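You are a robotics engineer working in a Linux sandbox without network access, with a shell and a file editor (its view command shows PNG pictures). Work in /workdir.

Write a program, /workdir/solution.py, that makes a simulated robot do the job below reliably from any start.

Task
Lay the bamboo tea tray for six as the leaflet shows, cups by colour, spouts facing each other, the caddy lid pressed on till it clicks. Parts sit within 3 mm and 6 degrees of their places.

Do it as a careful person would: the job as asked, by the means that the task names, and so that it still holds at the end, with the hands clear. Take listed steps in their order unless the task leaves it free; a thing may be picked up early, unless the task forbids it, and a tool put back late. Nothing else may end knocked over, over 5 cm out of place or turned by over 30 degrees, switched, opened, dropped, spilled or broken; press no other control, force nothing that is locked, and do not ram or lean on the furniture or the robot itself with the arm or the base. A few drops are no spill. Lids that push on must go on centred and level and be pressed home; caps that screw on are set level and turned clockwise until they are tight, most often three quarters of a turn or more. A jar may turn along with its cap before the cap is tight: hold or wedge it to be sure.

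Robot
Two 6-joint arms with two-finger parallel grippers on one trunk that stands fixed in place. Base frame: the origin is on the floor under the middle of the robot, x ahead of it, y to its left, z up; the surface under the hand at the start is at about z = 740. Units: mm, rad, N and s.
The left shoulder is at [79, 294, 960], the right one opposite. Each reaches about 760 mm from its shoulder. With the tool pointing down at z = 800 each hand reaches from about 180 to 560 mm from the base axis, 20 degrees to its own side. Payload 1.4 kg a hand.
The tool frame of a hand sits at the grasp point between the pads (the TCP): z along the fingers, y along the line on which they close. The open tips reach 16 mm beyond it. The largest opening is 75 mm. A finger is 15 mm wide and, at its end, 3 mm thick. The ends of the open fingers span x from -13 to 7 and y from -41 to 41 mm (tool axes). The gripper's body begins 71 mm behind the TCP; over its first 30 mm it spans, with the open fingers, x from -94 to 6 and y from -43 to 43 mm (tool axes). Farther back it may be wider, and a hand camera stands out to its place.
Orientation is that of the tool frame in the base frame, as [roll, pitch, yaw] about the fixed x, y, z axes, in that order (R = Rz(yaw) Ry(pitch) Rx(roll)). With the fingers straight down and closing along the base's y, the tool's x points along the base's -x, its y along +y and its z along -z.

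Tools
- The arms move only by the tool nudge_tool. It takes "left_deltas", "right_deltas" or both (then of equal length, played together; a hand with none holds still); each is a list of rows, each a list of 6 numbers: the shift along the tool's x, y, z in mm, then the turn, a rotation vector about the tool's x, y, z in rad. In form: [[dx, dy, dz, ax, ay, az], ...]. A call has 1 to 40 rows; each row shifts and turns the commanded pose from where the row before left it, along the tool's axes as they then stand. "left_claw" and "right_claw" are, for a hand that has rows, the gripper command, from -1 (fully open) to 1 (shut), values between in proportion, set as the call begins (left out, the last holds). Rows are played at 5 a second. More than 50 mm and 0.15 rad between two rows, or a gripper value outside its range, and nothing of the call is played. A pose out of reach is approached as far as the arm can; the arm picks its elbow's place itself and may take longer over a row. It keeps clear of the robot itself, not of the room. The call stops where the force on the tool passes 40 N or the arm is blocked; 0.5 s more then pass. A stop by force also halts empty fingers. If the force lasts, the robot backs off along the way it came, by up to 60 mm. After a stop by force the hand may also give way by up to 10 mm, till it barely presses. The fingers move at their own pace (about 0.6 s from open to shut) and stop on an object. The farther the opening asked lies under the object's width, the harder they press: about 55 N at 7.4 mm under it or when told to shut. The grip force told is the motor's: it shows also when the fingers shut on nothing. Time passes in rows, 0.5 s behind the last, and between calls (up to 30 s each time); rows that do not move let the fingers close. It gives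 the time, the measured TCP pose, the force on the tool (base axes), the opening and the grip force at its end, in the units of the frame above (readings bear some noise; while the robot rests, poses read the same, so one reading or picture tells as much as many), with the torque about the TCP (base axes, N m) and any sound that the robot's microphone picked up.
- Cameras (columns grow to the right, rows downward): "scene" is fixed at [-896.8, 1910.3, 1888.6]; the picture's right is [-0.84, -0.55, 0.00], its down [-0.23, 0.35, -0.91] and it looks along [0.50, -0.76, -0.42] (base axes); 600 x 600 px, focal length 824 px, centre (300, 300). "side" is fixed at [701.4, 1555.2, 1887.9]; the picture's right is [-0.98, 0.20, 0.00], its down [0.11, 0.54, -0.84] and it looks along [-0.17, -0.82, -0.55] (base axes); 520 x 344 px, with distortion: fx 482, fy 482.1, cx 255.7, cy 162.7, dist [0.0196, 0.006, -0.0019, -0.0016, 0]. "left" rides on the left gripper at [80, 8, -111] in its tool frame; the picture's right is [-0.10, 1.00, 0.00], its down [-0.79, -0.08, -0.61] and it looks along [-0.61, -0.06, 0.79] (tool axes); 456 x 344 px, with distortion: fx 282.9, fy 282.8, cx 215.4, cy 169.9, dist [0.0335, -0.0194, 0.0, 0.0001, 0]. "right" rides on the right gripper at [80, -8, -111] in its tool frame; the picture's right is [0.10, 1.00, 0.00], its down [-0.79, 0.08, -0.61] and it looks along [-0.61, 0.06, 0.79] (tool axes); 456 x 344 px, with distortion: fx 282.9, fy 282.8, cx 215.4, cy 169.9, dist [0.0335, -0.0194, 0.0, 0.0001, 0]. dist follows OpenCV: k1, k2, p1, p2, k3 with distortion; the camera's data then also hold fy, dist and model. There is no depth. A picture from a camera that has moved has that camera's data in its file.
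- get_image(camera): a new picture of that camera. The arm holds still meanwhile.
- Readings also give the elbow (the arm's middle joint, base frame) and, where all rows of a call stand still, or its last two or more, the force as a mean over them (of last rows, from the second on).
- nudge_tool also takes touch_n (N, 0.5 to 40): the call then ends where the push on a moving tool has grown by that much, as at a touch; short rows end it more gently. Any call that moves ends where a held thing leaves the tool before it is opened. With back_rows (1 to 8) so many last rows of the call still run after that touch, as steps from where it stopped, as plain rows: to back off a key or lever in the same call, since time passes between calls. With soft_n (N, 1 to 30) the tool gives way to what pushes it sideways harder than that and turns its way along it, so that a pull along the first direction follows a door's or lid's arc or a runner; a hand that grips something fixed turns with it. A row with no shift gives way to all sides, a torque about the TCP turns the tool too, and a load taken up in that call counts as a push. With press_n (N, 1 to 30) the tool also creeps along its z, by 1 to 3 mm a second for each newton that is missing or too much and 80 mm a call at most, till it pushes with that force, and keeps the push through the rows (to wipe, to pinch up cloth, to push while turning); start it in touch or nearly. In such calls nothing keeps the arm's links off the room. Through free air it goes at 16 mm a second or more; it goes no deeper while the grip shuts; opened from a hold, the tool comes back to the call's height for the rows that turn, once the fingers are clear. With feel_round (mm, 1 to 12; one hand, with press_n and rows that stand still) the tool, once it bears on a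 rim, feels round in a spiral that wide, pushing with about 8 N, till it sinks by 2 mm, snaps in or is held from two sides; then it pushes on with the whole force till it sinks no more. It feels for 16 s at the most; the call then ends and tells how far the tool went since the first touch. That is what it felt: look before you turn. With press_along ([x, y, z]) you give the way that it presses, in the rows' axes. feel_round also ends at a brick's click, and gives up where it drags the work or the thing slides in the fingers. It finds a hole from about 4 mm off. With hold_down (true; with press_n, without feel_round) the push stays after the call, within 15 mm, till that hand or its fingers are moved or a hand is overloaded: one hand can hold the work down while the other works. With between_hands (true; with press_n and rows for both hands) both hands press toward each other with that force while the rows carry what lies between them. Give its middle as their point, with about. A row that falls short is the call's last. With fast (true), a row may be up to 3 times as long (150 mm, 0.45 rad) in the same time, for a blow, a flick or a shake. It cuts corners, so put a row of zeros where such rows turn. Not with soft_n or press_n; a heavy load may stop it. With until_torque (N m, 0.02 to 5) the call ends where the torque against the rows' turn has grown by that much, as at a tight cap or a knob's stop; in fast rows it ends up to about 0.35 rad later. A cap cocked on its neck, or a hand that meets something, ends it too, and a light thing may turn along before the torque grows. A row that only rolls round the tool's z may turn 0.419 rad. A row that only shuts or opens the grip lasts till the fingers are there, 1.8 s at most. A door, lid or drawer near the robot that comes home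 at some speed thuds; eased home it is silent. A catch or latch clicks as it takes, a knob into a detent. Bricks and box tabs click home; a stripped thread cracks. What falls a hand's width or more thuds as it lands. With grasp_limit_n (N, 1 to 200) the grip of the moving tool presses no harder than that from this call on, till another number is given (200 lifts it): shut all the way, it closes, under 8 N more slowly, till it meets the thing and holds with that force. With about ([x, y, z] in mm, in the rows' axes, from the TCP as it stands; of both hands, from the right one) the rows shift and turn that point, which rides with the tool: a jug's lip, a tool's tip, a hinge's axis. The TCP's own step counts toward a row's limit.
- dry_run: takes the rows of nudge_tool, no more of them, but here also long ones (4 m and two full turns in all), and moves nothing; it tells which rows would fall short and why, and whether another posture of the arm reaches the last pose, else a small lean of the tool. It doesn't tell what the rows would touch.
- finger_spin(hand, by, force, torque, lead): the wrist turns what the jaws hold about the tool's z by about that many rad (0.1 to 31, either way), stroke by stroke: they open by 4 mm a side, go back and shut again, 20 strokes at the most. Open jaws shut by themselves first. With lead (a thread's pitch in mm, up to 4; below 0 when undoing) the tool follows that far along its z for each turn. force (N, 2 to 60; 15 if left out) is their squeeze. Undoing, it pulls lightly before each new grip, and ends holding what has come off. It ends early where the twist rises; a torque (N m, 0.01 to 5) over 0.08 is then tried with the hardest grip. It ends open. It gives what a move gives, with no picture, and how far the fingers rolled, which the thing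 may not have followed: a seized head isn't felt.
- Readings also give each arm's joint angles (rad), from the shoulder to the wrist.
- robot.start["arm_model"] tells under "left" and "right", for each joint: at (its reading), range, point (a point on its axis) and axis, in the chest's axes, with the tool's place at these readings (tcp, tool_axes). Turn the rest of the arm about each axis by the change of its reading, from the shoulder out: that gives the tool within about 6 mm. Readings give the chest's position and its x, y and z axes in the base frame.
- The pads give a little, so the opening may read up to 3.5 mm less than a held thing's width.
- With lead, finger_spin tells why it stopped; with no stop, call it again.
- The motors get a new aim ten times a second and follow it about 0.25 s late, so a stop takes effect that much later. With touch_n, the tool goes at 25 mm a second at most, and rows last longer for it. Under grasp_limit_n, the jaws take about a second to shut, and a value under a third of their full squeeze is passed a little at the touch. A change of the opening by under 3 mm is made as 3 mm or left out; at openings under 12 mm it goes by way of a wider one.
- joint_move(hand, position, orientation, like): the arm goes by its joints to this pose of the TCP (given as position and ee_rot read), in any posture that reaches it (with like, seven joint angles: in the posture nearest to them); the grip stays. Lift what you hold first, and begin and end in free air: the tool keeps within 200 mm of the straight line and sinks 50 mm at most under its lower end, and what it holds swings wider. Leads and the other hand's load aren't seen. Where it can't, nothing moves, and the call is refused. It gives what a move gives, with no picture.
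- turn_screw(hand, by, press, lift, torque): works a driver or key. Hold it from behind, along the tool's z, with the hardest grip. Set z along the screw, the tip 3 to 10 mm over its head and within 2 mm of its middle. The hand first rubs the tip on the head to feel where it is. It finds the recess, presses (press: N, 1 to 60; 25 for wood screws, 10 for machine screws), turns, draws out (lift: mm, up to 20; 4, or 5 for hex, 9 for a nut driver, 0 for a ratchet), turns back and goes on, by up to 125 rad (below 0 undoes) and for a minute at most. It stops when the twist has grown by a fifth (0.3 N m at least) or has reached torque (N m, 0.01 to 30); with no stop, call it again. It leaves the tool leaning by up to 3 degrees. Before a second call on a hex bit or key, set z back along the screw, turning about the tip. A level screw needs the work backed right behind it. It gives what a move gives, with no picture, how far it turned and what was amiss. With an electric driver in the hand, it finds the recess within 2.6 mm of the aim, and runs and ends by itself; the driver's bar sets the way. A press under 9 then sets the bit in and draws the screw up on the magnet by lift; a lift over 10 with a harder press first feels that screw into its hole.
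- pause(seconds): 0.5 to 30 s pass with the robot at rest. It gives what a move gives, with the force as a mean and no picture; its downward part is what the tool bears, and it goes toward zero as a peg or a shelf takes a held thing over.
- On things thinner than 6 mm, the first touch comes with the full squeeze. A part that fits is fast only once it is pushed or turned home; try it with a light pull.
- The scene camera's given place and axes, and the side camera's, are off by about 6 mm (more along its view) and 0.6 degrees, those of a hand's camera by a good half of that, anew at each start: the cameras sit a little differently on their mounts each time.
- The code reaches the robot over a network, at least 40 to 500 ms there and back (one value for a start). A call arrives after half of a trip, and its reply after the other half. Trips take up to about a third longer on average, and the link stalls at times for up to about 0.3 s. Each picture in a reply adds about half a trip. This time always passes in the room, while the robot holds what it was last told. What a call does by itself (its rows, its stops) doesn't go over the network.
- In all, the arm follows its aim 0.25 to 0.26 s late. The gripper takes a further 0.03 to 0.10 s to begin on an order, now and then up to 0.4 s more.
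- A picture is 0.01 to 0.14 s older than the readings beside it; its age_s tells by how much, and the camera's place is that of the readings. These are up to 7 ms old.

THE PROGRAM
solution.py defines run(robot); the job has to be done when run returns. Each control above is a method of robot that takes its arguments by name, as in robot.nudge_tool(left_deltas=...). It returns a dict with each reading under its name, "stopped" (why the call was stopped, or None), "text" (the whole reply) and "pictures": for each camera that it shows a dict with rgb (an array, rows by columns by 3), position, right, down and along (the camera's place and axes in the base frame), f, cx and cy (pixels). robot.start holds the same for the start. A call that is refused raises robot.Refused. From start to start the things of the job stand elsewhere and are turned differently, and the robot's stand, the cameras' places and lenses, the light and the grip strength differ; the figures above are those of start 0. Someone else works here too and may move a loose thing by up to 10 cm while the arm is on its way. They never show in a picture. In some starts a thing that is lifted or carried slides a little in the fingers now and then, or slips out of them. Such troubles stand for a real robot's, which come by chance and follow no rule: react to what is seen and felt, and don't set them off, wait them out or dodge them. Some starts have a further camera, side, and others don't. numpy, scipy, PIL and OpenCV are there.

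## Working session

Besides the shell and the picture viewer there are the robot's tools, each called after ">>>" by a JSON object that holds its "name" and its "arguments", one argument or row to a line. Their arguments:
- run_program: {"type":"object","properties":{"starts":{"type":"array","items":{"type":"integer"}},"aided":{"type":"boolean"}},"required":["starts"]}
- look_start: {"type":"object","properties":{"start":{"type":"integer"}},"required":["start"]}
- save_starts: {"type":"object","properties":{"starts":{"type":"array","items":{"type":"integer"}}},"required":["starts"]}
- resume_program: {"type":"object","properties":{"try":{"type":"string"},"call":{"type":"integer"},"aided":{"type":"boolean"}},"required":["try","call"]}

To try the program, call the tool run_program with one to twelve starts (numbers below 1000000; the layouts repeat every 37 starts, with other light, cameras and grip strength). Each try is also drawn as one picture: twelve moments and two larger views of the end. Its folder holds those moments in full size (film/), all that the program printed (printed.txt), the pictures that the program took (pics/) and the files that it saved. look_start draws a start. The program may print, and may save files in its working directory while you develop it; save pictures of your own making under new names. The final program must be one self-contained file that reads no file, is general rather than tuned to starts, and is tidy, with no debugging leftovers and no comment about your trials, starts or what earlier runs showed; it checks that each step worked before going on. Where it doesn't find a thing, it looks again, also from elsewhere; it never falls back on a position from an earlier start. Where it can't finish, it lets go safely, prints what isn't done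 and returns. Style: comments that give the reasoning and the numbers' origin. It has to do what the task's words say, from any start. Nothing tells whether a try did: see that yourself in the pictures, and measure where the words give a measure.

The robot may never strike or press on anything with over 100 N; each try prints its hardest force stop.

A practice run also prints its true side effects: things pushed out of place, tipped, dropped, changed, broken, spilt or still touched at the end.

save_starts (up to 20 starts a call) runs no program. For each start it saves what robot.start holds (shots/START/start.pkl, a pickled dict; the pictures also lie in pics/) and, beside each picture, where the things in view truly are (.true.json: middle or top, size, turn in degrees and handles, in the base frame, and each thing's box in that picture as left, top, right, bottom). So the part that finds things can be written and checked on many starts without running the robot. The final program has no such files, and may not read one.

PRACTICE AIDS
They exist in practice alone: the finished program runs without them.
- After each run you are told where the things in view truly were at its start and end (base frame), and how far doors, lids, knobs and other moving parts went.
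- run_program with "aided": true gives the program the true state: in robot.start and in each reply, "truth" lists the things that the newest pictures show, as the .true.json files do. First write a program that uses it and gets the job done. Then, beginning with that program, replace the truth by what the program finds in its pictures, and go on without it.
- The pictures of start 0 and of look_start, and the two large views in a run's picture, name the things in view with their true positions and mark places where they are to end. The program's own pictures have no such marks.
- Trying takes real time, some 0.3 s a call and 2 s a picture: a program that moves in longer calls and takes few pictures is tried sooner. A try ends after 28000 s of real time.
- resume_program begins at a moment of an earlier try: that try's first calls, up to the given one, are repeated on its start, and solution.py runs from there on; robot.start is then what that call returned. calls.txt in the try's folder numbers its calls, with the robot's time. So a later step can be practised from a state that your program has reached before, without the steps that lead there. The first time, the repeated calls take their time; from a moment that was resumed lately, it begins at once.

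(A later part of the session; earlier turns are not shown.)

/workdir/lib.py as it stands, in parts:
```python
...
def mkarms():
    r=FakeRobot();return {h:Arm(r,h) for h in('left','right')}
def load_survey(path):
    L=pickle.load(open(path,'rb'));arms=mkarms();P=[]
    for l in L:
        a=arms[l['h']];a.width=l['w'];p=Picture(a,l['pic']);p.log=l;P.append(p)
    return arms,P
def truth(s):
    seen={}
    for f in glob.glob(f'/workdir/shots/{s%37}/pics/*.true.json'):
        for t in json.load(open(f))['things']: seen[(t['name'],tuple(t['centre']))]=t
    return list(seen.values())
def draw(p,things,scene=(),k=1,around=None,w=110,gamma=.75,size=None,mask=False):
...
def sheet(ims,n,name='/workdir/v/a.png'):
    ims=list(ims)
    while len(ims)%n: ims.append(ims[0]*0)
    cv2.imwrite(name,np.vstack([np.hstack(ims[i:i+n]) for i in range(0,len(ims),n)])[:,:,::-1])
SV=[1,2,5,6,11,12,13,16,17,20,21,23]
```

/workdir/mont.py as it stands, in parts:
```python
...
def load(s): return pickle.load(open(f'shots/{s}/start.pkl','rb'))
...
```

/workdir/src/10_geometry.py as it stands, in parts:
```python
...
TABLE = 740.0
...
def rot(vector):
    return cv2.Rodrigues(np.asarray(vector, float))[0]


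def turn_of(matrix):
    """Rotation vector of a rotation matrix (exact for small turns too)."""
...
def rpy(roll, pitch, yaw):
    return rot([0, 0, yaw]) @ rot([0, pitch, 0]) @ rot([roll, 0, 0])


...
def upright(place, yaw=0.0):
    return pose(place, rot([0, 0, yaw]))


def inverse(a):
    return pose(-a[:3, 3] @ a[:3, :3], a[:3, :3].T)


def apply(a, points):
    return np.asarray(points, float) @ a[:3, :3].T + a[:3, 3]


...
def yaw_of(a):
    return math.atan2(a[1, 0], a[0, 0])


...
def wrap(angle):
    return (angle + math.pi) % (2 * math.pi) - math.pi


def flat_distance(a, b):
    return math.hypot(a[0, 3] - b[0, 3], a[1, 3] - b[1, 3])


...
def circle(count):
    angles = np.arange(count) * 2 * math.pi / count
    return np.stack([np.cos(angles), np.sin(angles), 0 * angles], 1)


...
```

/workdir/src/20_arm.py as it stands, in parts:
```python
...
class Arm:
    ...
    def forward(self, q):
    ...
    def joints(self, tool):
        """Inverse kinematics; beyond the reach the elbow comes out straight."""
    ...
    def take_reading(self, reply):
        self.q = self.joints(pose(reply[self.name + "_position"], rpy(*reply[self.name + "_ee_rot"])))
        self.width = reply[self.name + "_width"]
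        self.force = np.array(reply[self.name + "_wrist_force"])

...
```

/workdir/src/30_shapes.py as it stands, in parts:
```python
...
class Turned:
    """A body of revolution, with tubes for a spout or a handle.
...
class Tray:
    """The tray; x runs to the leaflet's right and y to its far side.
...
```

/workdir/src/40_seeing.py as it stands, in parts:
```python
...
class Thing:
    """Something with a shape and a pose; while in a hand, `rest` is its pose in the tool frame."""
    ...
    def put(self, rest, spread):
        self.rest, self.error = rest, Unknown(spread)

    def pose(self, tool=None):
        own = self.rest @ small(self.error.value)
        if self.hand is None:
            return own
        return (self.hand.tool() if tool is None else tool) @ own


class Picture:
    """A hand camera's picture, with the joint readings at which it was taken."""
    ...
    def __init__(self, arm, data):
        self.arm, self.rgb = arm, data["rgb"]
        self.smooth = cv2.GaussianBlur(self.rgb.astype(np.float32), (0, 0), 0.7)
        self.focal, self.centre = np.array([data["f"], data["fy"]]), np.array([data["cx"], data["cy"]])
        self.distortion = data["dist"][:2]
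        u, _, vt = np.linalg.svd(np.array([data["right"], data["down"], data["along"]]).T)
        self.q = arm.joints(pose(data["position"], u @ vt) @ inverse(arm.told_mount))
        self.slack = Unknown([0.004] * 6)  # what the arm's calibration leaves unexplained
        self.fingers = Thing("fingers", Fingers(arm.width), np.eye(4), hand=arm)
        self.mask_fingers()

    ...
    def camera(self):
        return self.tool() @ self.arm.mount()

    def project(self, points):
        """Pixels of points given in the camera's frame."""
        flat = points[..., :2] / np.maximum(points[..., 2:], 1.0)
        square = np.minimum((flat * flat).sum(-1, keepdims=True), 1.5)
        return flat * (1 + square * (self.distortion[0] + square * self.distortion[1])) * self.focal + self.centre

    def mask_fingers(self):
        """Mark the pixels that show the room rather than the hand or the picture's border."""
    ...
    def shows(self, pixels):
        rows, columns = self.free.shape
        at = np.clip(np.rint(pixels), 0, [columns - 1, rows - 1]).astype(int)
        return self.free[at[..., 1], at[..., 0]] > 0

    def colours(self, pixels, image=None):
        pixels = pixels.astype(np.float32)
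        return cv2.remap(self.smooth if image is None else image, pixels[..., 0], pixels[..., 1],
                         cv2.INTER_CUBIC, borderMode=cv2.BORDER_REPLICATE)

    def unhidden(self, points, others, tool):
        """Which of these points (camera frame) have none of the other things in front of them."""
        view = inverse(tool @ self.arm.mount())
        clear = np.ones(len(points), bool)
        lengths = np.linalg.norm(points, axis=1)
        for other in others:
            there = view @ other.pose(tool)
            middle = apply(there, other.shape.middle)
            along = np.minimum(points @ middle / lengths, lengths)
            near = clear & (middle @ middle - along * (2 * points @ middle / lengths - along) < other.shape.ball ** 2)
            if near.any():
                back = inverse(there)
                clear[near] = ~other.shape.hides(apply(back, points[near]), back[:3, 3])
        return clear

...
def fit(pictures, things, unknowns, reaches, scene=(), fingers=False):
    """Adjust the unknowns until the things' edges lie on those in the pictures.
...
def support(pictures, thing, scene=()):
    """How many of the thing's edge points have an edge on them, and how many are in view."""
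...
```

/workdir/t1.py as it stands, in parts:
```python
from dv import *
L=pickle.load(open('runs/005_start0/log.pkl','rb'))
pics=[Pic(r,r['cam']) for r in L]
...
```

```bash
cd /workdir && cat > u1.py <<'EOF'
from lib import *
for s in SV[:5]:
    arms,P=load_survey(f'runs/008_start{s}/log.pkl');t0=time.time()
    for h,a in arms.items():
        ps=[p for p in P if p.arm is a];D=[]
        for p in ps[1:]:
            A,B=a.forward(p.log['q']),a.forward(p.q);D.append(np.r_[B[:3,3]-A[:3,3],turn_of(B[:3,:3]@A[:3,:3].T)*1000])
        print(s,h,np.mean(D,0),np.std(D,0))
        if s==2: print(np.array(D))
for s in range(8):
    d=pickle.load(open(f'shots/{s}/start.pkl','rb'));o=[]
    for h,a in arms.items():
        a.width=75;p=Picture(a,d['pictures'][h]);a.take_reading(d)
        A,B=a.forward(a.q),a.forward(p.q);o+=[np.r_[B[:3,3]-A[:3,3],turn_of(B[:3,:3]@A[:3,:3].T)*1000]]
    print(s,*o)
EOF
python3 u1.py
```

```text
1 left [-0.4   0.04  0.13  0.42  0.81  0.1 ] [0.1  0.14 0.13 0.59 0.7  0.49]
1 right [-1.13  0.36 -0.16  0.48  0.19  0.08] [0.26 0.19 0.18 0.8  0.85 0.86]
2 left [-0.39 -0.2   0.17  0.63  0.92  0.75] [0.22 0.15 0.31 0.45 0.47 0.68]
[[-0.64 -0.09 -0.1   0.28  0.8   1.08]
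 [-0.02 -0.41  0.23  0.34  0.36  1.1 ]
 [-0.57 -0.37  0.75  0.45  1.02  0.16]
 [-0.55 -0.13  0.47  0.87  1.72  1.7 ]
 [-0.28 -0.28 -0.14  1.63  1.47  0.1 ]
 [-0.14  0.03 -0.11  0.54  0.5   1.34]
 [-0.54 -0.16  0.09  0.29  0.58 -0.23]]
2 right [-1.19 -0.36 -0.13  1.13  0.83  1.25] [0.21 0.24 0.14 0.47 0.73 0.86]
[[-0.88 -0.05  0.12  1.26 -0.51  1.56]
 [-1.5  -0.39 -0.13  2.11  0.4   1.52]
 [-1.15 -0.44 -0.28  0.72  1.29  2.89]
 [-1.26  0.03 -0.23  0.72  1.01  0.02]
 [-1.38 -0.49 -0.14  1.38  1.41  0.58]
 [-1.22 -0.67 -0.27  0.7   1.79  0.67]
 [-0.91 -0.52  0.01  0.99  0.38  1.48]]
5 left [ 0.34  0.15  0.14 -1.33 -0.68 -0.11] [0.17 0.21 0.17 0.51 0.65 0.47]
5 right [ 0.67  0.46  0.17 -1.16 -0.6   0.64] [0.12 0.18 0.19 0.58 0.61 0.4 ]
6 left [ 0.72  0.03  0.23  1.21 -1.51  0.69] [0.21 0.22 0.24 0.46 0.55 0.62]
6 right [ 0.83 -0.58  0.1   0.94 -1.53  0.98] [0.32 0.16 0.23 0.77 1.05 1.42]
11 left [-0.02  0.42  0.11  0.99 -0.69 -0.84] [0.17 0.16 0.16 0.5  0.35 0.7 ]
11 right [-0.16  1.07  0.08  1.33 -0.79 -0.88] [0.06 0.16 0.16 0.53 0.51 0.41]
0 [-0.4   0.06 -0.18 -1.41  1.45  1.07] [-1.17  0.47  0.08 -0.78  1.58  2.3 ]
1 [-0.57 -0.08 -0.1   0.81 -0.63 -0.22] [-0.99  0.76 -0.    0.27  0.7  -0.26]
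2 [-0.48 -0.1   0.02 -0.19 -0.16  0.62] [-1.33 -0.27 -0.12  1.57  1.67  0.79]
3 [ 0.4  -0.1   0.57  2.93 -2.3   0.12] [ 1.2  -0.58  0.18  1.95 -2.18  0.61]
4 [-0.47  0.26  0.17  0.92 -0.04  0.56] [-0.46  1.06 -0.16 -0.72  0.78  1.54]
5 [ 0.15  0.12  0.18  0.25 -1.56 -0.16] [ 1.1   0.45  0.21 -0.61 -0.7   0.88]
6 [ 0.72  0.07  0.35  0.22 -0.19  2.03] [ 0.91 -0.55 -0.18  1.09 -0.49  1.19]
7 [-0.12  0.44  0.18 -0.94 -0.    1.11] [-0.37  0.83  0.03 -0.1  -0.68  1.15]
```

```bash
cd /workdir && python3 - <<'EOF'
import re
s=open('src/40_seeing.py').read()
s=s.replace('''        u, _, vt = np.linalg.svd(np.array([data["right"], data["down"], data["along"]]).T)
        self.q = arm.joints(pose(data["position"], u @ vt) @ inverse(arm.told_mount))
''','''        self.q = arm.q
''')
s=s.replace('''    def unhidden(self''','''    def from_above(self, image, xs, ys, height):
        """The image laid flat on a level grid at this height, and where that is in view."""
        view = inverse(self.camera()).astype(np.float32)
        seen = (xs[:, None, None] * view[:3, 0] + ys[None, :, None] * view[:3, 1]
                + np.float32(height) * view[:3, 2] + view[:3, 3])
        pixels = self.project(seen)
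        return self.colours(pixels, image), self.shows(pixels) & (seen[..., 2] > 30), seen[..., 2]

    def unhidden(self''')
open('src/40_seeing.py','w').write(s)
s=open('lib.py').read()
s=s.replace("a=arms[l['h']];a.width=l['w'];p=Picture","a=arms[l['h']];a.width=l['w']\n        if 'q' in l: a.q=l['q']\n        else: a.q=told_q(a,l['pic'])\n        p=Picture")
s=s.replace("def load_survey","""def told_q(a,d):
    u,_,vt=np.linalg.svd(np.array([d['right'],d['down'],d['along']]).T)
    return a.joints(pose(d['position'],u@vt)@inverse(a.told_mount))
def load_survey""")
open('lib.py','w').write(s)
EOF
cat > src/50_calibrating.py <<'EOF'
# ---------------------------------------------------------------------------
# Calibrating: the fingers tell how a camera sits, the tray what the joints read wrong.
# ---------------------------------------------------------------------------

COARSE = (16, 12, 9, 6, 4, 3)  # search reaches in pixels, step by step
FINE = (4, 3, 2, 2)
TRAY_SPREAD = (60, 60, 0.1, 0.0005, 0.0005, 0.2)


def merit(found, total):
    """Evidence for a fit: edges that are there count for it, missing ones against it."""
    return found - 0.35 * total


def calibrate_mount(arm, pictures):
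    """Fit the camera's place to the fingers' outline, from several first guesses."""
    error, trials = arm.mount_error, []
    for guess in np.vstack([np.zeros(6), 5 * np.eye(6)[:3], -5 * np.eye(6)[:3]]):
        error.value = guess
        fit(pictures[::3], [], [error], COARSE, fingers=True)
        trials.append((sum(support([picture], picture.fingers)[0] for picture in pictures[::3]), error.value))
    error.value = max(trials, key=lambda trial: trial[0])[1]
    fit(pictures, [], [error], FINE, fingers=True)
    for picture in pictures:
        picture.mask_fingers()


def tray_guesses(picture, count=2):
    """Rough poses of the tray: rectangles of thin dark lines in the picture as seen from above."""
    pitch, size = 5.0, 93
    xs, ys = np.arange(-50, 950, pitch, np.float32), np.arange(-560, 560, pitch, np.float32)
    light = np.log(picture.smooth.mean(2) + 15)
    light[picture.free == 0] = 0
    lines = np.minimum(cv2.morphologyEx(light, cv2.MORPH_BLACKHAT, np.ones((15, 15))), 0.5)
    lines, visible, depth = picture.from_above(cv2.GaussianBlur(lines, (0, 0), 1.5), xs, ys, TABLE + Tray.RIM)
    lines = cv2.GaussianBlur(lines * (visible & (depth < 600)), (0, 0), 1.2)
    corners = np.array([(1, 1, 0), (1, -1, 0), (-1, -1, 0), (-1, 1, 0)]) * [*Tray.HALF - 3, 0] / pitch
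    peaks = []
    for yaw in np.arange(0, math.pi, math.pi / 48):
        for scale in (0.9, 1.0, 1.1):  # an uncalibrated arm misjudges its height by a tenth
            template = np.zeros((size, size), np.float32)
            for grown, value in ((0.86, -0.5), (1.14, -0.5), (1.0, 1.0)):
                outline = (corners * scale * grown @ rot([0, 0, yaw]).T)[:, 1::-1] + size // 2
                cv2.polylines(template, [outline.round().astype(np.int32)], True, value)
            _, score, _, (column, row) = cv2.minMaxLoc(cv2.matchTemplate(lines, template, cv2.TM_CCORR))
            peaks.append((score, upright([xs[row + size // 2], ys[column + size // 2], TABLE], yaw)))
    guesses = []
    for _, guess in sorted(peaks, key=lambda peak: -peak[0]):
        if len(guesses) < count and all(flat_distance(guess, other) > 25
                                        or abs(wrap(4 * (yaw_of(guess) - yaw_of(other)))) > 0.5 for other in guesses):
            guesses.append(guess)
    # Only the recesses tell which side is which.
    return [guess @ upright([0, 0, 0], quarter * math.pi / 2) for guess in guesses for quarter in range(4)]


def calibrate_joints(arm, pictures):
    """Find the tray with this arm alone and fit its joints' errors; returns the tray as it sees it."""
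    tray, error, trials = Thing("tray", Tray()), arm.joint_error, []
    for picture in pictures:
        error.value = np.zeros(10)
        for guess in tray_guesses(picture):
            error.value = np.zeros(10)
            tray.put(guess, TRAY_SPREAD)
            fit([picture], [tray], [tray.error, error], (24, 20) + COARSE)
            trials.append((merit(*support([picture], tray)), picture, tray.pose(), error.value))
    outcomes = []
    for _, first, guess, error.value in sorted(trials, key=lambda trial: -trial[0])[:3]:
        tray.put(guess, TRAY_SPREAD)
        used = [first]
        for picture in sorted(pictures, key=lambda picture: np.abs(picture.q - first.q).sum())[1:]:
            if join(picture, tray):
                used.append(picture)
                fit(used, [tray], [tray.error, error] + [one.slack for one in used], FINE)
        outcomes.append((merit(*support(used, tray)), tray.pose(), error.value.copy(),
                         [picture.slack.value for picture in pictures], len(used)))
        for picture in pictures:
            picture.slack.value = np.zeros(6)
    score, found, error.value, slacks, count = max(outcomes, key=lambda outcome: outcome[0])
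    for picture, slack in zip(pictures, slacks):
        picture.slack.value = slack
    return found if count >= 2 and score > 60 else None


def join(picture, tray):
    """Pull one more picture onto the tray, from several first guesses; True if it fits."""
    if len(picture.outline(tray)[0]) < 60:
        return False
    slack, narrow, trials = picture.slack, picture.slack.spread, []
    slack.spread = 5 * narrow
    for guess in np.vstack([np.zeros(6), 0.04 * np.eye(6)[[0, 2, 3, 5]], -0.04 * np.eye(6)[[0, 2, 3, 5]]]):
        slack.value = guess
        fit([picture], [tray], [slack], (24,) + COARSE)
        found, total = support([picture], tray)
        trials.append((merit(found, total), slack.value))
        if found > 0.55 * total > 30:
            break
    score, best = max(trials, key=lambda trial: trial[0])
    slack.spread, slack.value = narrow, best if score > 5 else np.zeros(6)
    return score > 5


EOF
cat > u2.py <<'EOF'
from lib import *
out={}
for s in SV:
    arms,P=load_survey(f'runs/008_start{s}/log.pkl');t0=time.time();T=[t for t in truth(s) if 'tray' in t['name']][0]
    for h,a in arms.items():
        ps=[p for p in P if p.arm is a]
        calibrate_mount(a,ps);f,n=np.sum([support([p],p.fingers) for p in ps],0)
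        t=calibrate_joints(a,ps)
        if t is None: print(s,h,'none');continue
        tray=Thing('tray',Tray(),t)
        print(s,h,round(f/n,2),t[:2,3]-T['centre'][:2],round(np.degrees(wrap(yaw_of(t)-np.radians(T['yaw']))),1),a.joint_error.value[:6]*57,['%d/%d'%support([p],tray) for p in ps],round(time.time()-t0,1))
EOF
python3 u2.py
```

```text
1 left 0.84 [-15.07  -1.02] -0.4 [-0.05 -0.64  1.15  2.69  0.11 -1.29] ['212/313', '211/297', '253/338', '242/325', '0/0', '0/0', '46/65', '0/4'] 7.4
1 right 0.87 [-8.76  2.47] 0.5 [-0.08 -0.56  0.99  0.7   1.64 -2.64] ['218/295', '280/362', '219/266', '266/349', '1/10', '54/75', '170/223', '118/154'] 16.1
2 left 0.83 [9.65 1.8 ] -0.0 [ 0.03 -0.36  0.2  -2.03  0.43  1.1 ] ['4/28', '249/320', '359/458', '300/409', '10/16', '21/53', '111/147', '41/52'] 4.5
2 right 0.85 [-4.85 -2.74] -0.4 [ 0.   -0.41  0.76  1.03 -0.97 -0.13] ['236/319', '218/288', '295/379', '275/373', '5/41', '66/94', '167/220', '60/76'] 12.8
5 left 0.87 [0.16 3.07] -0.1 [-0.04 -0.37  0.59  0.16  1.92 -1.31] ['234/304', '181/246', '261/345', '187/251', '0/0', '0/0', '1/14', '0/0'] 5.9
5 right 0.82 [14.83 -0.15] -0.2 [ 0.07 -0.63  0.29 -3.27 -1.05  4.15] ['164/235', '268/365', '130/159', '227/320', '54/67', '58/64', '167/221', '143/207'] 17.4
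6 left 0.81 [-4.43  4.6 ] 0.7 [ 0.18 -0.32  0.65  1.69  0.46  3.58] ['0/4', '129/167', '278/384', '129/190', '0/0', '1/5', '53/76', '0/0'] 6.9
6 right 0.8 [1.51 1.8 ] -0.0 [-0.04 -0.69  0.64 -0.86  1.04 -1.52] ['244/326', '287/382', '175/221', '238/328', '127/163', '148/187', '215/286', '171/233'] 14.9
11 left 0.86 [-11.39   5.41] 0.0 [-0.06 -0.72  1.6   2.01  1.71 -0.55] ['171/235', '162/217', '355/466', '249/358', '3/22', '43/64', '109/144', '4/32'] 7.8
11 right 0.86 [-0.44 -4.9 ] -1.1 [ 0.01 -0.38  0.52  0.5  -1.61 -0.48] ['267/346', '223/281', '328/423', '277/383', '52/63', '74/108', '164/212', '63/77'] 15.5
12 left 0.8 [0.09 2.65] 0.2 [ 0.18 -0.11 -0.09  0.5  -0.56  5.47] ['0/12', '146/208', '333/448', '241/346', '2/11', '14/43', '109/146', '6/20'] 7.4
12 right 0.84 [-13.03  -1.81] -0.3 [-0.07 -0.26  0.84  2.93 -0.17 -2.16] ['270/341', '216/273', '284/370', '241/348', '91/118', '129/172', '196/256', '98/128'] 14.3
13 left 0.82 [-5.32 -1.74] -0.2 [-0.03 -0.67  0.76  0.63 -0.3  -1.19] ['180/267', '229/339', '268/343', '250/351', '0/0', '5/10', '71/99', '49/60'] 6.0
13 right 0.84 [-3.93  2.36] 0.6 [-0.09 -0.2   0.53  0.09  1.99 -3.51] ['227/324', '264/348', '246/309', '282/389', '0/0', '9/35', '111/151', '71/91'] 11.8
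16 left 0.85 [-12.96   1.61] -0.1 [-0.1  -0.83  1.63  1.59  0.53 -2.92] ['0/8', '204/258', '337/431', '270/362', '0/6', '26/55', '87/120', '0/12'] 6.2
16 right 0.84 [-0.75 -1.74] -0.4 [-0.05 -0.54  0.68 -0.1  -0.23 -1.59] ['257/326', '249/312', '320/405', '286/387', '61/70', '90/125', '198/263', '83/111'] 12.9
17 left 0.85 [4.92 7.8 ] 0.7 [ 0.04 -0.42  0.3  -0.39  2.12  1.13] ['0/3', '149/183', '323/422', '135/193', '0/0', '1/5', '48/67', '0/0'] 7.5
17 right 0.84 [21.86  1.03] 0.1 [-0.1  -0.41 -0.49 -4.49  1.29 -3.06] ['233/323', '271/372', '145/193', '237/318', '160/202', '189/233', '210/290', '182/247'] 16.8
20 left 0.85 [ 5.66 -2.48] -0.4 [-0.02 -0.36  0.34 -1.62 -0.23 -1.23] ['212/278', '272/343', '349/437', '312/420', '1/8', '8/43', '96/129', '25/51'] 7.8
20 right 0.82 [-5.66 -4.57] -0.5 [ 0.06 -0.52  0.87  1.34 -2.13  1.53] ['254/335', '218/295', '335/433', '305/416', '1/29', '57/80', '135/187', '52/67'] 15.8
21 left 0.84 [-8.87 -3.13] 0.5 [-0.1  -0.9   1.43  0.99  0.06 -3.7 ] ['0/4', '282/356', '296/380', '311/422', '0/0', '5/22', '84/121', '2/21'] 4.6
21 right 0.83 [7.93 6.53] 0.8 [ 0.04 -0.04 -0.72 -1.56  1.61  2.32] ['249/318', '290/372', '280/356', '309/418', '0/8', '50/70', '128/179', '64/87'] 11.9
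23 left 0.84 [-7.46  6.5 ] 0.4 [-0.02 -0.62  1.29  1.47  2.25  0.49] ['0/15', '209/276', '354/442', '299/408', '3/14', '19/51', '107/143', '0/48'] 7.3
23 right 0.84 [-15.45   3.34] 0.0 [ 0.1  -0.57  1.53  2.2   0.31  3.78] ['274/359', '238/305', '328/425', '322/428', '1/12', '56/78', '140/184', '4/53'] 14.4
```

```bash
cd /workdir && cat > u3.py <<'EOF'
from lib import *
L=pickle.load(open('runs/005_start0/log.pkl','rb'));arms=mkarms();P=[]
for r in L:
    h=r['cam'];a=arms[h];a.width=75;a.q=a.joints(pose(r[h+'_position'],rpy(*r[h+'_ee_rot'])));a.width=r[h+'_width'];p=Picture(a,r['pictures'][h]);p.tag=r['tag'];P.append(p)
tray=Thing('tray',Tray(),upright([410,-7,740],np.radians(-93)),TRAY_SPREAD)
for h,a in arms.items():
    ps=[p for p in P if p.arm is a];calibrate_mount(a,ps)
    t=calibrate_joints(a,ps[:6]);print(t[:3,3],a.joint_error.value*57)
    tr=Thing('t',Tray(),t)
    for p in ps[6:]: join(p,tr)
tray.put(t,TRAY_SPREAD)
a=arms['left'];fit([p for p in P[:28] if p.arm is a],[tray],[a.joint_error],COARSE)
U=[tray.error]+[a.joint_error for a in arms.values()]+[a.mount_error for a in arms.values()]+[p.slack for p in P]
d=fit(P,[tray],U,(8,6)+FINE,fingers=True)
print(tray.pose()[:3,3],[a.joint_error.value*57 for a in arms.values()],np.std([p.slack.value for p in P[:28]],0)*57,['%d/%d'%support([p],tray) for p in P])
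for a in arms.values(): a.robot=None
pickle.dump((arms,P,tray),open('c0.pkl','wb'))
sheet([cv2.rotate((255*(p.rgb/255.)**.7).astype('u1'),cv2.ROTATE_180)[110:,110:370] for p in P[28:]],6)
EOF
python3 u3.py
```

```text
Traceback (most recent call last):
  File "/workdir/u3.py", line 4, in <module>
    h=r['cam'];a=arms[h];a.width=75;a.q=a.joints(pose(r[h+'_position'],rpy(*r[h+'_ee_rot'])));a.width=r[h+'_width'];p=Picture(a,r['pictures'][h]);p.tag=r['tag'];P.append(p)
                                                      ~^^^^^^^^^^^^^^^
KeyError: 'left_position'
```

```bash
cd /workdir && sed -i "s/a.q=a.joints(pose(r\[h+'_position'\],rpy(\*r\[h+'_ee_rot'\])));a.width=r\[h+'_width'\];/a.q=told_q(a,r['pictures'][h]);/" u3.py && rm v/a.png && python3 u3.py
```

```text
[401.95 -11.18 740.  ] [-0.    0.32  0.43  1.65 -0.42 -0.51 -0.07  0.01 -0.03 -0.18]
[410.62  -8.73 740.  ] [ 0.11  0.14 -0.22  0.61 -2.15  2.23  0.04  0.04  0.14 -0.14]
[406.12  -7.59 740.  ] [array([ 0.64,  0.44, -0.06,  1.83, -0.48, -0.77,  0.32,  0.38,  0.27, -0.17]), array([ 0.63, -0.31,  0.31,  0.56, -2.06,  2.13,  0.25,  0.18,  0.22, -0.26])] [0.13 0.07 0.06 0.04 0.08 0.07] ['200/271', '231/299', '306/401', '299/354', '307/372', '319/402', '321/412', '240/308', '279/354', '141/181', '271/354', '254/328', '160/234', '288/375', '393/524', '259/342', '182/231', '232/296', '321/419', '266/361', '141/184', '351/454', '104/122', '245/343', '235/293', '194/235', '346/440', '233/307', '0/0', '0/0', '0/0', '0/0', '7/23', '3/28', '45/69', '58/88', '110/165', '204/281', '1/13', '0/8', '0/0', '0/0', '2/10', '0/0', '13/24', '67/105', '0/0', '0/0', '56/96', '87/125']
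```

View /workdir/v/a.png

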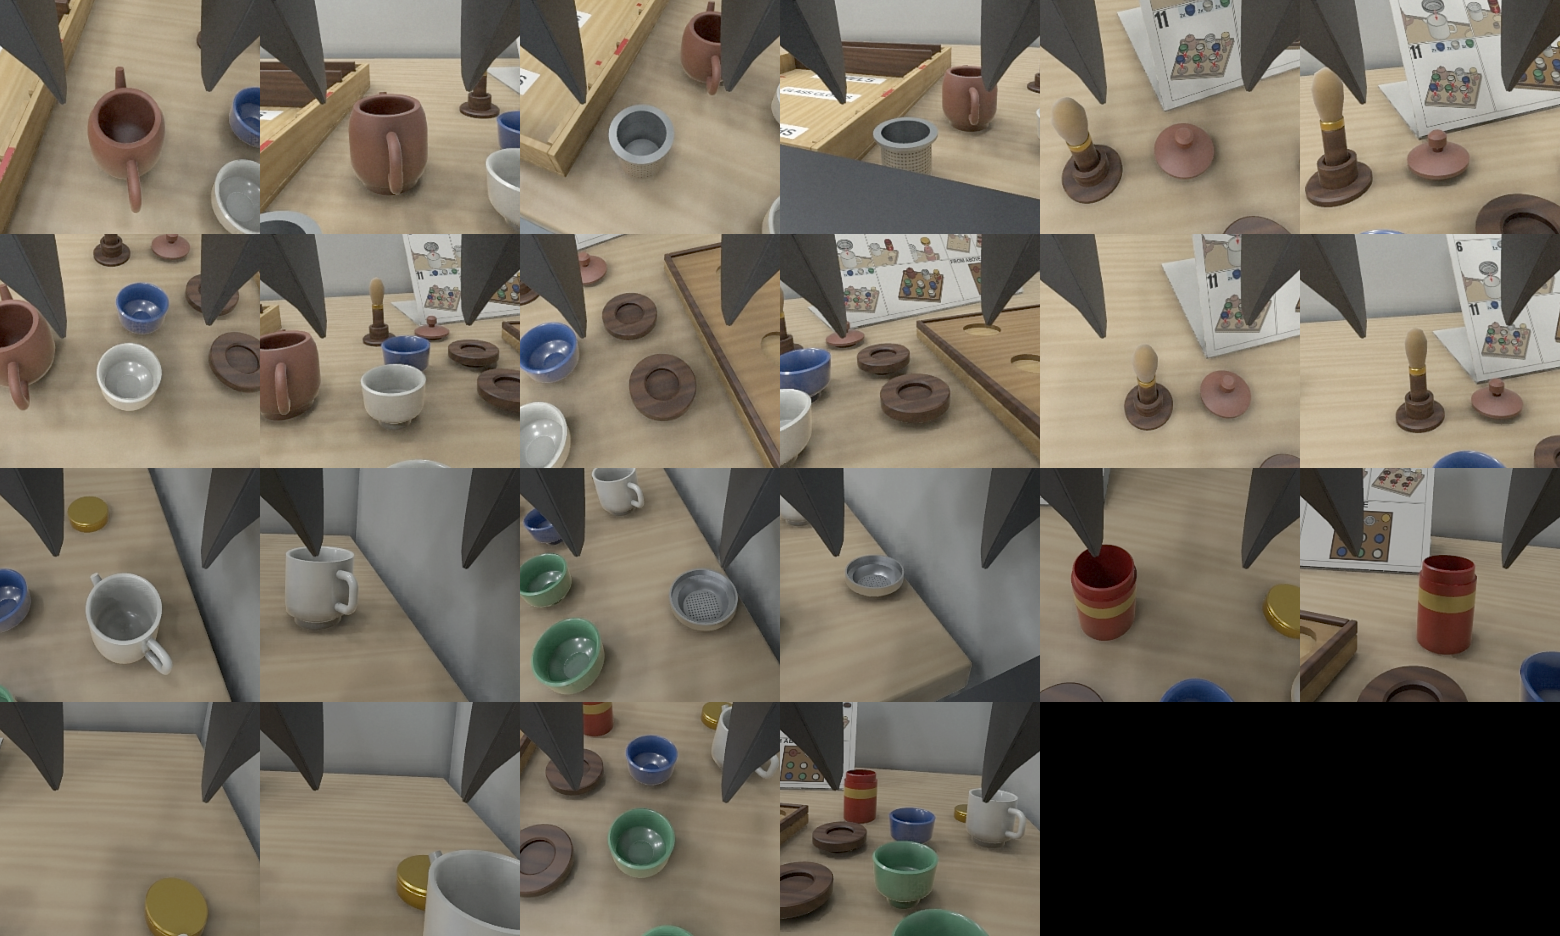

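```bash
cd /workdir && cat >> lib.py <<'EOF'
def ray(p,uv):
    xy=(np.array(uv,float)-p.centre)/p.focal;x=xy.copy();k=p.distortion
    for _ in range(4): r2=(x**2).sum(-1,keepdims=True);x=xy/(1+k[0]*r2+k[1]*r2*r2)
    C=p.camera();d=C[:3,:3]@np.r_[x,1];return C[:3,3],d/np.linalg.norm(d)
def tri(obs):
    A=0;b=0
    for p,uv in obs:
        o,d=ray(p,uv);M=np.eye(3)-np.outer(d,d);A=A+M;b=b+M@o
    return np.linalg.solve(A,b)
def sideview(p,T,half=40,top=80,k=4,axis=None,prof=None):
    C=p.camera();d=T[:3,3]-C[:3,3];up=T[:3,2]
    e=np.cross(d,up) if axis is None else axis;e/=np.linalg.norm(e)
    rs=np.arange(-half,half,1/k);zs=np.arange(top,-10,-1/k)
    X=T[:3,3]+rs[None,:,None]*e+zs[:,None,None]*up
    im=p.colours(p.project(apply(inverse(C),X)),p.rgb);im=(255*(im/255.)**.7).astype('u1')
    for r in range(-half//10*10,half,10):
        for z in range(0,top,10): cv2.circle(im,(int((r+half)*k),int((top-z)*k)),2 if r==0 or z==0 else 1,(0,255,255),-1)
    if prof is not None:
        for sg in(1,-1): cv2.polylines(im,[np.int32(np.c_[(sg*prof[:,0]+half)*k,(top-prof[:,1])*k]*8)],False,(255,255,0),1,cv2.LINE_AA,3)
    return im
EOF
cat > u4.py <<'EOF'
from lib import *
arms,P,tray=pickle.load(open('c0.pkl','rb'));Q=P[28:]
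def T(*o): return tri([(Q[i],(455-110-x,343-110-y)) for i,x,y in o])
X=dict(pot=T((0,126,112),(1,128,101)),inf=T((2,120,134),(3,125,131)),lid=T((4,144,133),(5,137,137)),cup=T((6,129,139),(7,133,143)),stand=T((8,142,149),(9,135,157)),brush=T((10,108,175),(11,120,181)),
 pitcher=T((12,124,138),(13,60,88)),strainer=T((14,183,128),(15,95,105)),caddy=T((16,64,100),(17,147,96)),clid=T((18,176,203),(12,87,42)),green=T((20,121,139),(21,126,153)))
for k,v in X.items(): print(k,v-[0,0,740])
pickle.dump(X,open('x0.pkl','wb'))
sheet([sideview(Q[i],upright([*X[k][:2],740]),top=100 ,k=4,half=38) for k,i in(('pot',1),('inf',3),('lid',5),('cup',7),('stand',9),('brush',5),('pitcher',13),('strainer',15),('caddy',17),('green',21))],5)
EOF
python3 u4.py
```

```text
pot [417.54 392.56  64.96]
inf [293.4  418.79  47.53]
lid [578.81 227.7   21.02]
cup [384.98 297.31  41.08]
stand [404.37 194.36  16.04]
brush [563.35 309.03   7.49]
pitcher [ 448.56 -389.01   76.92]
strainer [ 341.99 -434.02   17.43]
caddy [ 571.07 -219.87   64.26]
clid [ 605.1  -378.58    9.77]
green [ 401.22 -290.44   41.3 ]
```

View /workdir/v/a.png

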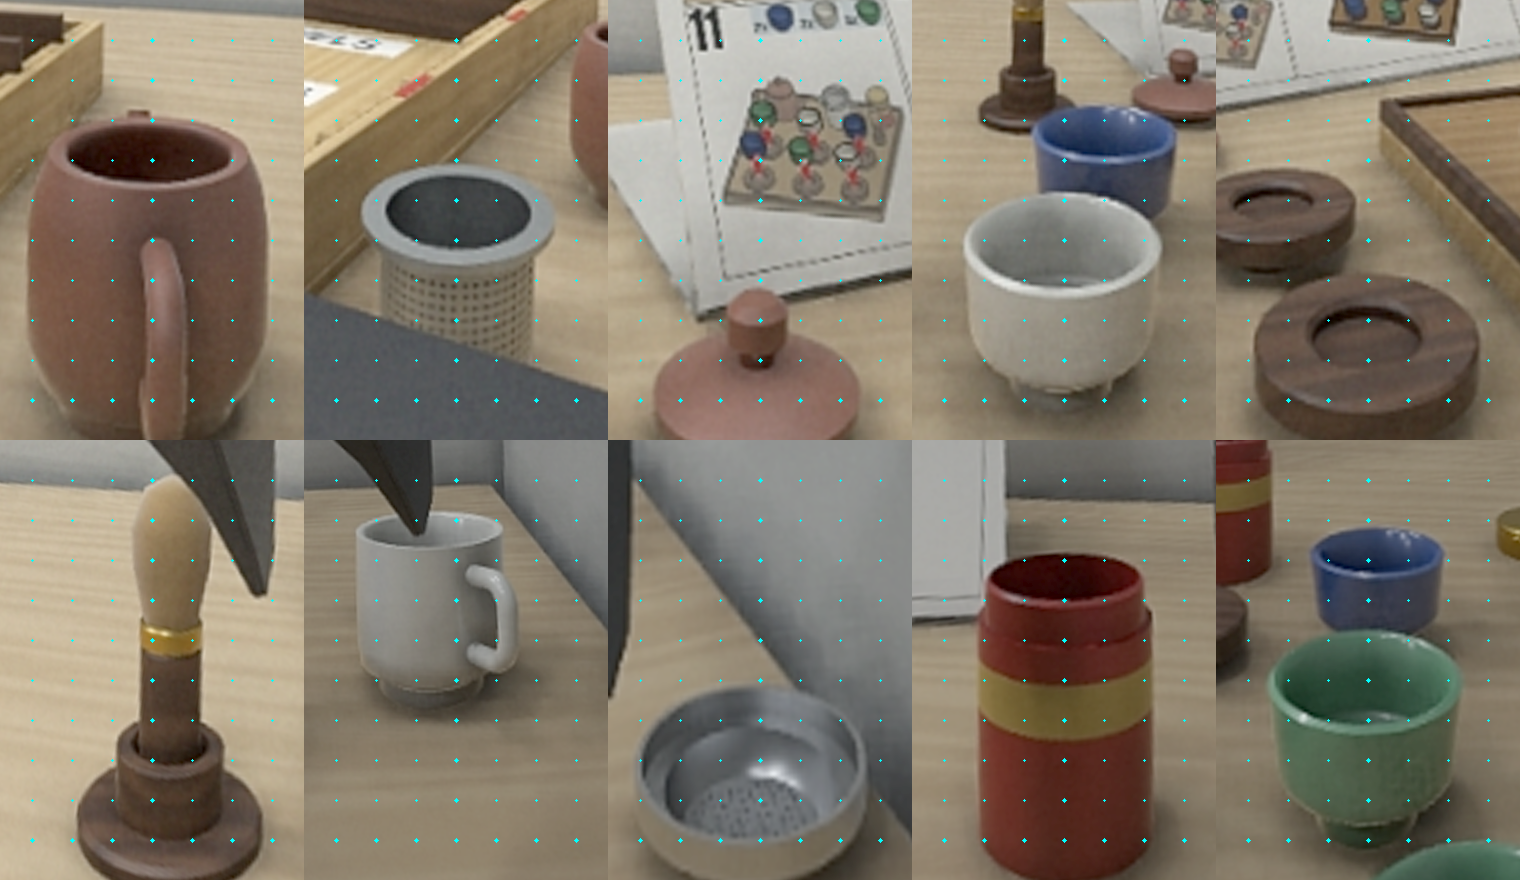

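```bash
cd /workdir && cat > shapes0.py <<'EOF'
SH=dict(
 pot=dict(profile=[(0,0),(20.5,0),(20.5,5),(25.5,9),(28.5,17),(30,28),(29.5,40),(27.5,52),(24.5,62),(20.5,62),(21,54),(25,35),(20,10),(0,8)],marks=[9],
   tubes=[[(-28,50,3.8),(-42,50,3.8),(-50,42,3.8),(-50,28,3.8),(-42,18,3.8),(-28,16,3.8)],[(28,25,6),(42,33,5),(50,45,4),(56,55,3.3)]]),
 infuser=dict(profile=[(0,0),(19,0),(19,42),(24.5,42),(24.5,44),(18,44),(18,1),(0,1)],marks=[5]),
 lid=dict(profile=[(0,0),(16.5,0),(16.5,7),(25,7),(25,9),(17,14),(4.5,17),(4.5,20),(7.3,21),(7.3,29),(4.5,31),(0,31)],marks=[]),
 cup=dict(profile=[(0,0),(12.5,0),(12.5,7),(19,9),(23,14),(24.2,33.5),(25,35),(24.2,36),(22.3,36),(21,16),(14,11),(0,10)],marks=[]),
 stand=dict(profile=[(0,0),(16.5,0),(16.5,7),(28,7),(28,17),(14,17),(14,12),(0,12)],marks=[5]),
 pitcher=dict(profile=[(0,0),(17.5,0),(17.5,7),(23,9),(26.5,15),(27,62),(24.5,62),(24,16),(0,10)],marks=[],
   tubes=[[(-26,52,3.6),(-38,52,3.6),(-44,46,3.6),(-44,28,3.6),(-38,22,3.6),(-26,22,3.6)],[(26,54,4.5),(37,61,3)]]),
 strainer=dict(profile=[(0,0),(14,0),(21,4),(23,9),(29,9),(29,17),(28,17),(28,10),(22,10),(20,5),(14,1),(0,1)],marks=[5]),
 caddy=dict(profile=[(0,0),(21,0),(21,36),(21,49),(21,57),(19,57),(19,66),(18,66),(18,2),(0,2)],marks=[2,3]),
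 cap=dict(profile=[(0,0),(22,0),(22,11),(20.5,12.5),(0,12.5)],marks=[]),
 brush=dict(profile=[(0,0),(7.3,0),(7.3,45),(7.8,45.1),(7.8,52),(7,52.1),(9.7,72),(8,81),(4,86),(0,87)],marks=[3,4]),
 socket=dict(profile=[(0,0),(23,0),(23,5),(13,5),(13,21),(9.5,21),(9.5,5),(0,5)],marks=[]),
 holder=dict(profile=[(0,0),(12,0),(12,15),(8.5,15),(8.5,0.5),(0,0.5)],marks=[]),
)
EOF
cat > u5.py <<'EOF'
from lib import *
from shapes0 import SH
S={k:Turned(**v) for k,v in SH.items()}
KIND={'clay teapot':'pot','tea infuser':'infuser','teapot lid':'lid','cup stand':'stand'}
def truth_things(s):
    out=[]
    for t in truth(s):
        if 'tray' in t['name']: tray=Thing('tray',Tray(),upright([*t['centre'][:2],740],np.radians(t['yaw'])),(.3,.3,.01,1e-4,1e-4,.005));continue
        k=KIND.get(t['name'],'cup');y=np.radians(t['yaw']);c=np.array([*t['centre'][:2],740])
        th=Thing(t['name'].split()[0] if k=='cup' else k,S[k],upright(c,y),(.3,.3,.01,1e-4,1e-4,.005) if k!='pot' else (3,.5,.01,1e-4,1e-4,.005));th.kind=k;out.append(th)
    return tray,out
def unk(arms,P,things): return [t.error for t in things]+[a.joint_error for a in arms.values()]+[a.mount_error for a in arms.values()]+[p.slack for p in P]
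if __name__=='__main__':
  D={}
  for s in [0]+SV:
    tray,things=truth_things(s)
    if s==0: arms,P,_=pickle.load(open('c0.pkl','rb'))
    else:
        arms,P=load_survey(f'runs/008_start{s}/log.pkl')
        for h,a in arms.items():
            ps=[p for p in P if p.arm is a];calibrate_mount(a,ps);t=calibrate_joints(a,ps);a.robot=None
            tr=Thing('t',Tray(),t,TRAY_SPREAD)
            # walk the tray's prior onto its true place
            d=inverse(t)@tray.pose();tr.error.mean=np.r_[d[:3,3],turn_of(d[:3,:3])];tr.error.spread=tray.error.spread
            fit(ps,[tr],[tr.error,a.joint_error]+[p.slack for p in ps],(6,6,4,3))
    al=[tray]+things
    fit(P,al,unk(arms,P,al),(12,9,6,4,3),scene=al,fingers=True)
    print(s,[a.joint_error.value*57 for a in arms.values()],np.std([p.slack.value for p in P],0)*57)
    print('   ',' '.join('%s %d/%d'%(t.name[:4],*support(P,t,al)) for t in al))
    D[s]=(arms,P,al)
  pickle.dump(D,open('d1.pkl','wb'))
EOF
time python3 u5.py
```

```text
0 [array([ 0.77,  0.99, -0.9 ,  2.1 , -0.52, -0.47, -0.01,  0.28,  0.03, -0.13]), array([ 0.52,  0.2 , -0.5 ,  0.96, -2.17,  2.38,  0.21, -0.11,  0.33, -0.35])] [0.15 0.09 0.12 0.09 0.19 0.14]
    tray 7705/10233 stan 161/248 gree 269/433 stan 148/201 whit 375/695 stan 895/1232 blue 335/513 stan 426/609 blue 577/871 stan 1032/1477 gree 174/293 stan 609/847 whit 116/215 pot 538/1069 infu 94/314 lid 681/1132
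1 [array([ 1.12,  1.79, -2.1 ,  3.52,  0.14, -0.61, -0.51,  0.07,  0.35,  0.1 ]), array([-0.73,  0.8 , -0.95,  1.32,  1.5 , -2.78, -0.26,  0.05,  0.32,  0.12])] [0.24 0.07 0.11 0.13 0.27 0.15]
    tray 2290/3083 stan 157/225 gree 51/80 stan 66/79 whit 125/193 stan 299/423 blue 91/119 stan 216/281 blue 139/220 stan 143/300 gree 24/40 stan 103/130 whit 46/81 pot 81/181 infu 110/152 lid 202/350
2 [array([-0.63, -1.87,  2.23, -2.35,  0.42,  0.54,  1.23,  0.02,  0.  ,  0.3 ]), array([ 0.23,  0.96, -1.22,  1.67, -1.  , -0.13, -0.19,  0.04,  0.4 ,  0.16])] [0.18 0.15 0.05 0.1  0.22 0.12]
    tray 2460/3283 stan 233/329 gree 119/174 stan 262/334 whit 142/226 stan 112/155 blue 135/198 stan 161/207 blue 129/182 stan 271/378 gree 72/94 stan 285/366 whit 72/106 pot 148/246 infu 124/141 lid 149/222
5 [array([-0.53,  0.02, -0.08,  0.37,  1.85, -1.82,  0.29,  0.01,  0.09,  0.17]), array([ 0.72, -2.71,  3.02, -3.38, -1.02,  4.51,  1.98,  0.01, -0.22, -0.15])] [0.2  0.14 0.07 0.12 0.14 0.1 ]
    tray 2039/2793 stan 222/291 gree 57/92 stan 42/56 whit 181/234 stan 292/384 blue 65/109 stan 132/179 blue 155/210 stan 164/239 gree 17/35 stan 212/277 whit 43/76 pot 306/538 infu 58/70 lid 219/314
6 [array([ 0.07,  1.45, -1.88,  2.46,  0.38,  4.23, -0.42,  0.03,  0.3 ,  0.4 ]), array([-0.15, -0.86,  0.92, -0.74,  0.92, -1.46,  0.6 ,  0.06,  0.02,  0.15])] [0.15 0.1  0.07 0.09 0.2  0.11]
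    tray 2187/2950 stan 205/275 gree 64/102 stan 138/182 whit 172/245 stan 286/365 blue 132/187 stan 128/162 blue 151/260 stan 372/531 gree 37/55 stan 233/292 whit 125/176 pot 265/472 infu 169/248 lid 194/285
11 [array([-0.09,  2.2 , -2.59,  3.19,  1.68, -0.11, -0.46,  0.06,  0.34,  0.43]), array([ 0.59,  0.36, -0.54,  0.84, -1.67, -0.44,  0.17,  0.03,  0.24,  0.22])] [0.26 0.09 0.1  0.11 0.32 0.2 ]
    tray 2573/3439 stan 175/229 gree 116/167 stan 191/246 whit 76/115 stan 258/341 blue 130/165 stan 225/293 blue 160/215 stan 294/382 gree 94/126 stan 239/314 whit 36/58 pot 59/97 infu 225/284 lid 130/230
12 [array([-0.16,  0.09, -0.44,  0.77, -0.64,  5.31,  0.35,  0.01,  0.13,  0.27]), array([-0.31,  2.31, -2.72,  3.63, -0.33, -2.71, -0.89,  0.08,  0.32,  0.12])] [0.3  0.12 0.1  0.12 0.34 0.2 ]
    tray 2403/3259 stan 252/360 gree 95/135 stan 208/275 whit 141/195 stan 300/399 blue 136/179 stan 243/317 blue 48/69 stan 206/284 gree 54/81 stan 218/268 whit 162/223 pot 228/416 infu 205/261 lid 56/91
13 [array([ 0.46,  0.09, -0.18,  0.85, -0.34, -0.95,  0.18,  0.06,  0.18,  0.14]), array([-0.52,  0.1 ,  0.08,  0.31,  1.95, -3.37,  0.21,  0.06,  0.21,  0.05])] [0.13 0.1  0.1  0.08 0.21 0.1 ]
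    tray 2286/3124 stan 266/372 gree 86/137 stan 83/104 whit 31/55 stan 235/333 blue 82/122 stan 246/329 blue 108/160 stan 147/246 gree 37/49 stan 216/276 whit 56/77 pot 92/212 infu 302/414 lid 154/246
16 [array([ 0.49,  1.5 , -1.66,  2.39,  0.42, -2.27, -0.43,  0.09,  0.16,  0.19]), array([ 0.24, -0.24,  0.24,  0.1 , -0.28, -1.48,  0.43,  0.02,  0.23,  0.1 ])] [0.21 0.12 0.09 0.1  0.23 0.14]
    tray 2472/3244 stan 241/324 gree 159/213 stan 216/265 whit 244/333 stan 86/114 blue 126/173 stan 126/156 blue 167/217 stan 118/157 gree 86/112 stan 228/289 whit 142/210 pot 283/463 infu 77/167 lid 139/219
17 [array([-0.91, -0.37,  0.17, -0.23,  2.03,  0.97,  0.47, -0.03,  0.15,  0.34]), array([ 0.77, -4.18,  4.38, -5.02,  1.21, -2.15,  2.  ,  0.08,  0.03, -0.14])] [0.25 0.16 0.12 0.14 0.16 0.15]
    tray 2159/3043 stan 243/317 gree 66/141 stan 110/174 whit 187/256 stan 381/511 blue 116/180 stan 155/241 blue 257/356 stan 195/300 gree 39/79 stan 65/122 whit 147/211 pot 304/565 infu 171/258 lid 209/299
20 [array([-0.07, -1.77,  2.15, -1.88, -0.2 , -1.63,  0.96,  0.06,  0.05,  0.2 ]), array([ 0.44,  1.26, -1.65,  2.16, -2.17,  1.49, -0.32,  0.03,  0.24,  0.27])] [0.2  0.16 0.07 0.08 0.26 0.14]
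    tray 2702/3560 stan 167/217 gree 153/224 stan 209/266 whit 113/162 stan 194/259 blue 173/247 stan 244/316 blue 163/221 stan 286/359 gree 83/122 stan 289/369 whit 41/50 pot 171/294 infu 56/62 lid 162/219
21 [array([ 0.68,  0.37, -0.48,  1.53,  0.03, -2.95, -0.21,  0.1 ,  0.43,  0.05]), array([-0.29, -2.24,  2.3 , -2.22,  1.59,  2.26,  1.01,  0.11, -0.01, -0.41])] [0.18 0.12 0.13 0.11 0.18 0.11]
    tray 2360/3139 stan 189/260 gree 74/116 stan 160/205 whit 112/177 stan 271/375 blue 168/239 stan 243/314 blue 164/252 stan 218/304 gree 78/114 stan 103/126 whit 52/98 pot 253/454 infu 102/174 lid 76/137
23 [array([-0.41,  1.61, -1.81,  2.25,  2.2 ,  0.71, -0.32,  0.01,  0.25,  0.35]), array([-1.01,  1.87, -1.98,  3.11,  0.22,  3.13, -0.64,  0.08,  0.34,  0.14])] [0.32 0.08 0.15 0.16 0.36 0.19]
    tray 2446/3241 stan 82/153 gree 155/207 stan 204/254 whit 101/153 stan 232/324 blue 160/222 stan 245/314 blue 136/190 stan 275/377 gree 50/71 stan 124/156 whit 77/122 pot 167/315 infu 125/211 lid 57/103
real	3m46.270s
user	3m45.042s
sys	0m2.436s
```

```bash
cd /workdir && cat > u6.py <<'EOF'
from u5 import *
D=pickle.load(open('d1.pkl','rb'));X=pickle.load(open('x0.pkl','rb'))
arms,P,al=D[0];Q=P[28:]
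X['pitcher']=np.array([484,-405,0.])
new=[]
for k,x,z in(('pitcher','pitcher',0),('strainer','strainer',0),('caddy','caddy',0),('cap','clid',0),('socket','brush',0),('brush','brush',5)):
    th=Thing(k,S[k],upright([*X[x][:2],740+z],0));th.kind=k;best=[]
    ps=[p for p in P if len(p.outline(th)[0])>20]
    for dx in(-10,0,10):
      for dy in(-10,0,10):
        th.put(upright([X[x][0]+dx,X[x][1]+dy,740+z],0),(20,20,.01,1e-4,1e-4,.3));fit(ps,[th],[th.error],(12,8,5,3),al);best.append((merit(*support(ps,th,al)),th.pose()))
    T=max(best,key=lambda b:b[0])[1]
    if k=='pitcher':
        sc=[]
        for y in np.arange(0,6.28,.1): th.put(upright(T[:3,3],y),(20,20,.01,1e-4,1e-4,.3));sc.append((merit(*support(ps,th,al)),th.pose()))
        T=max(sc,key=lambda b:b[0])[1]
    th.put(T,(20,20,.01,1e-4,1e-4,.3));print(k,T[:3,3],yaw_of(T),support(ps,th,al),len(ps));new.append(th)
th=Thing('holder',S['holder'],al[0].pose()@upright([122,42,22.8]),(20,20,.01,1e-4,1e-4,.3));th.kind='holder';fit(P,[th],[th.error],(8,5,3));print(inverse(al[0].pose())@th.pose()[:,3]);new.append(th)
al+=new
pickle.dump(D,open('d2.pkl','wb'))
ims=[]
for t in new+[t for t in al if t.name in('pot','infuser','lid')]:
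    c=sorted(P,key=lambda p:-len(p.outline(t,al)[0]))
    ims+=[draw(p,[t],al,around=t,w=None,size=250) for p in c[:2]]
sheet(ims,6)
EOF
rm v/a.png; time python3 u6.py
```

```text
pitcher [ 472.91 -414.8   740.  ] 2.2 (np.float64(93.16043506867916), 544) 12
strainer [ 352.28 -433.88  740.  ] -0.004918207877760948 (np.float64(148.06633185953768), 259) 5
caddy [ 573.58 -219.88  740.  ] 0.0018518929262165828 (np.float64(815.7584188036174), 1515) 24
cap [ 606.77 -378.8   740.  ] -0.01541505742894399 (np.float64(148.77855639847257), 372) 11
socket [578.45 302.73 740.  ] 0.03513068216376845 (np.float64(321.4551817120433), 574) 18
brush [576.29 300.16 745.  ] 0.006755541645970356 (np.float64(295.37490723347815), 780) 16
[121.12  42.02  22.8    1.  ]
real	0m15.990s
user	0m13.717s
sys	0m2.236s
```

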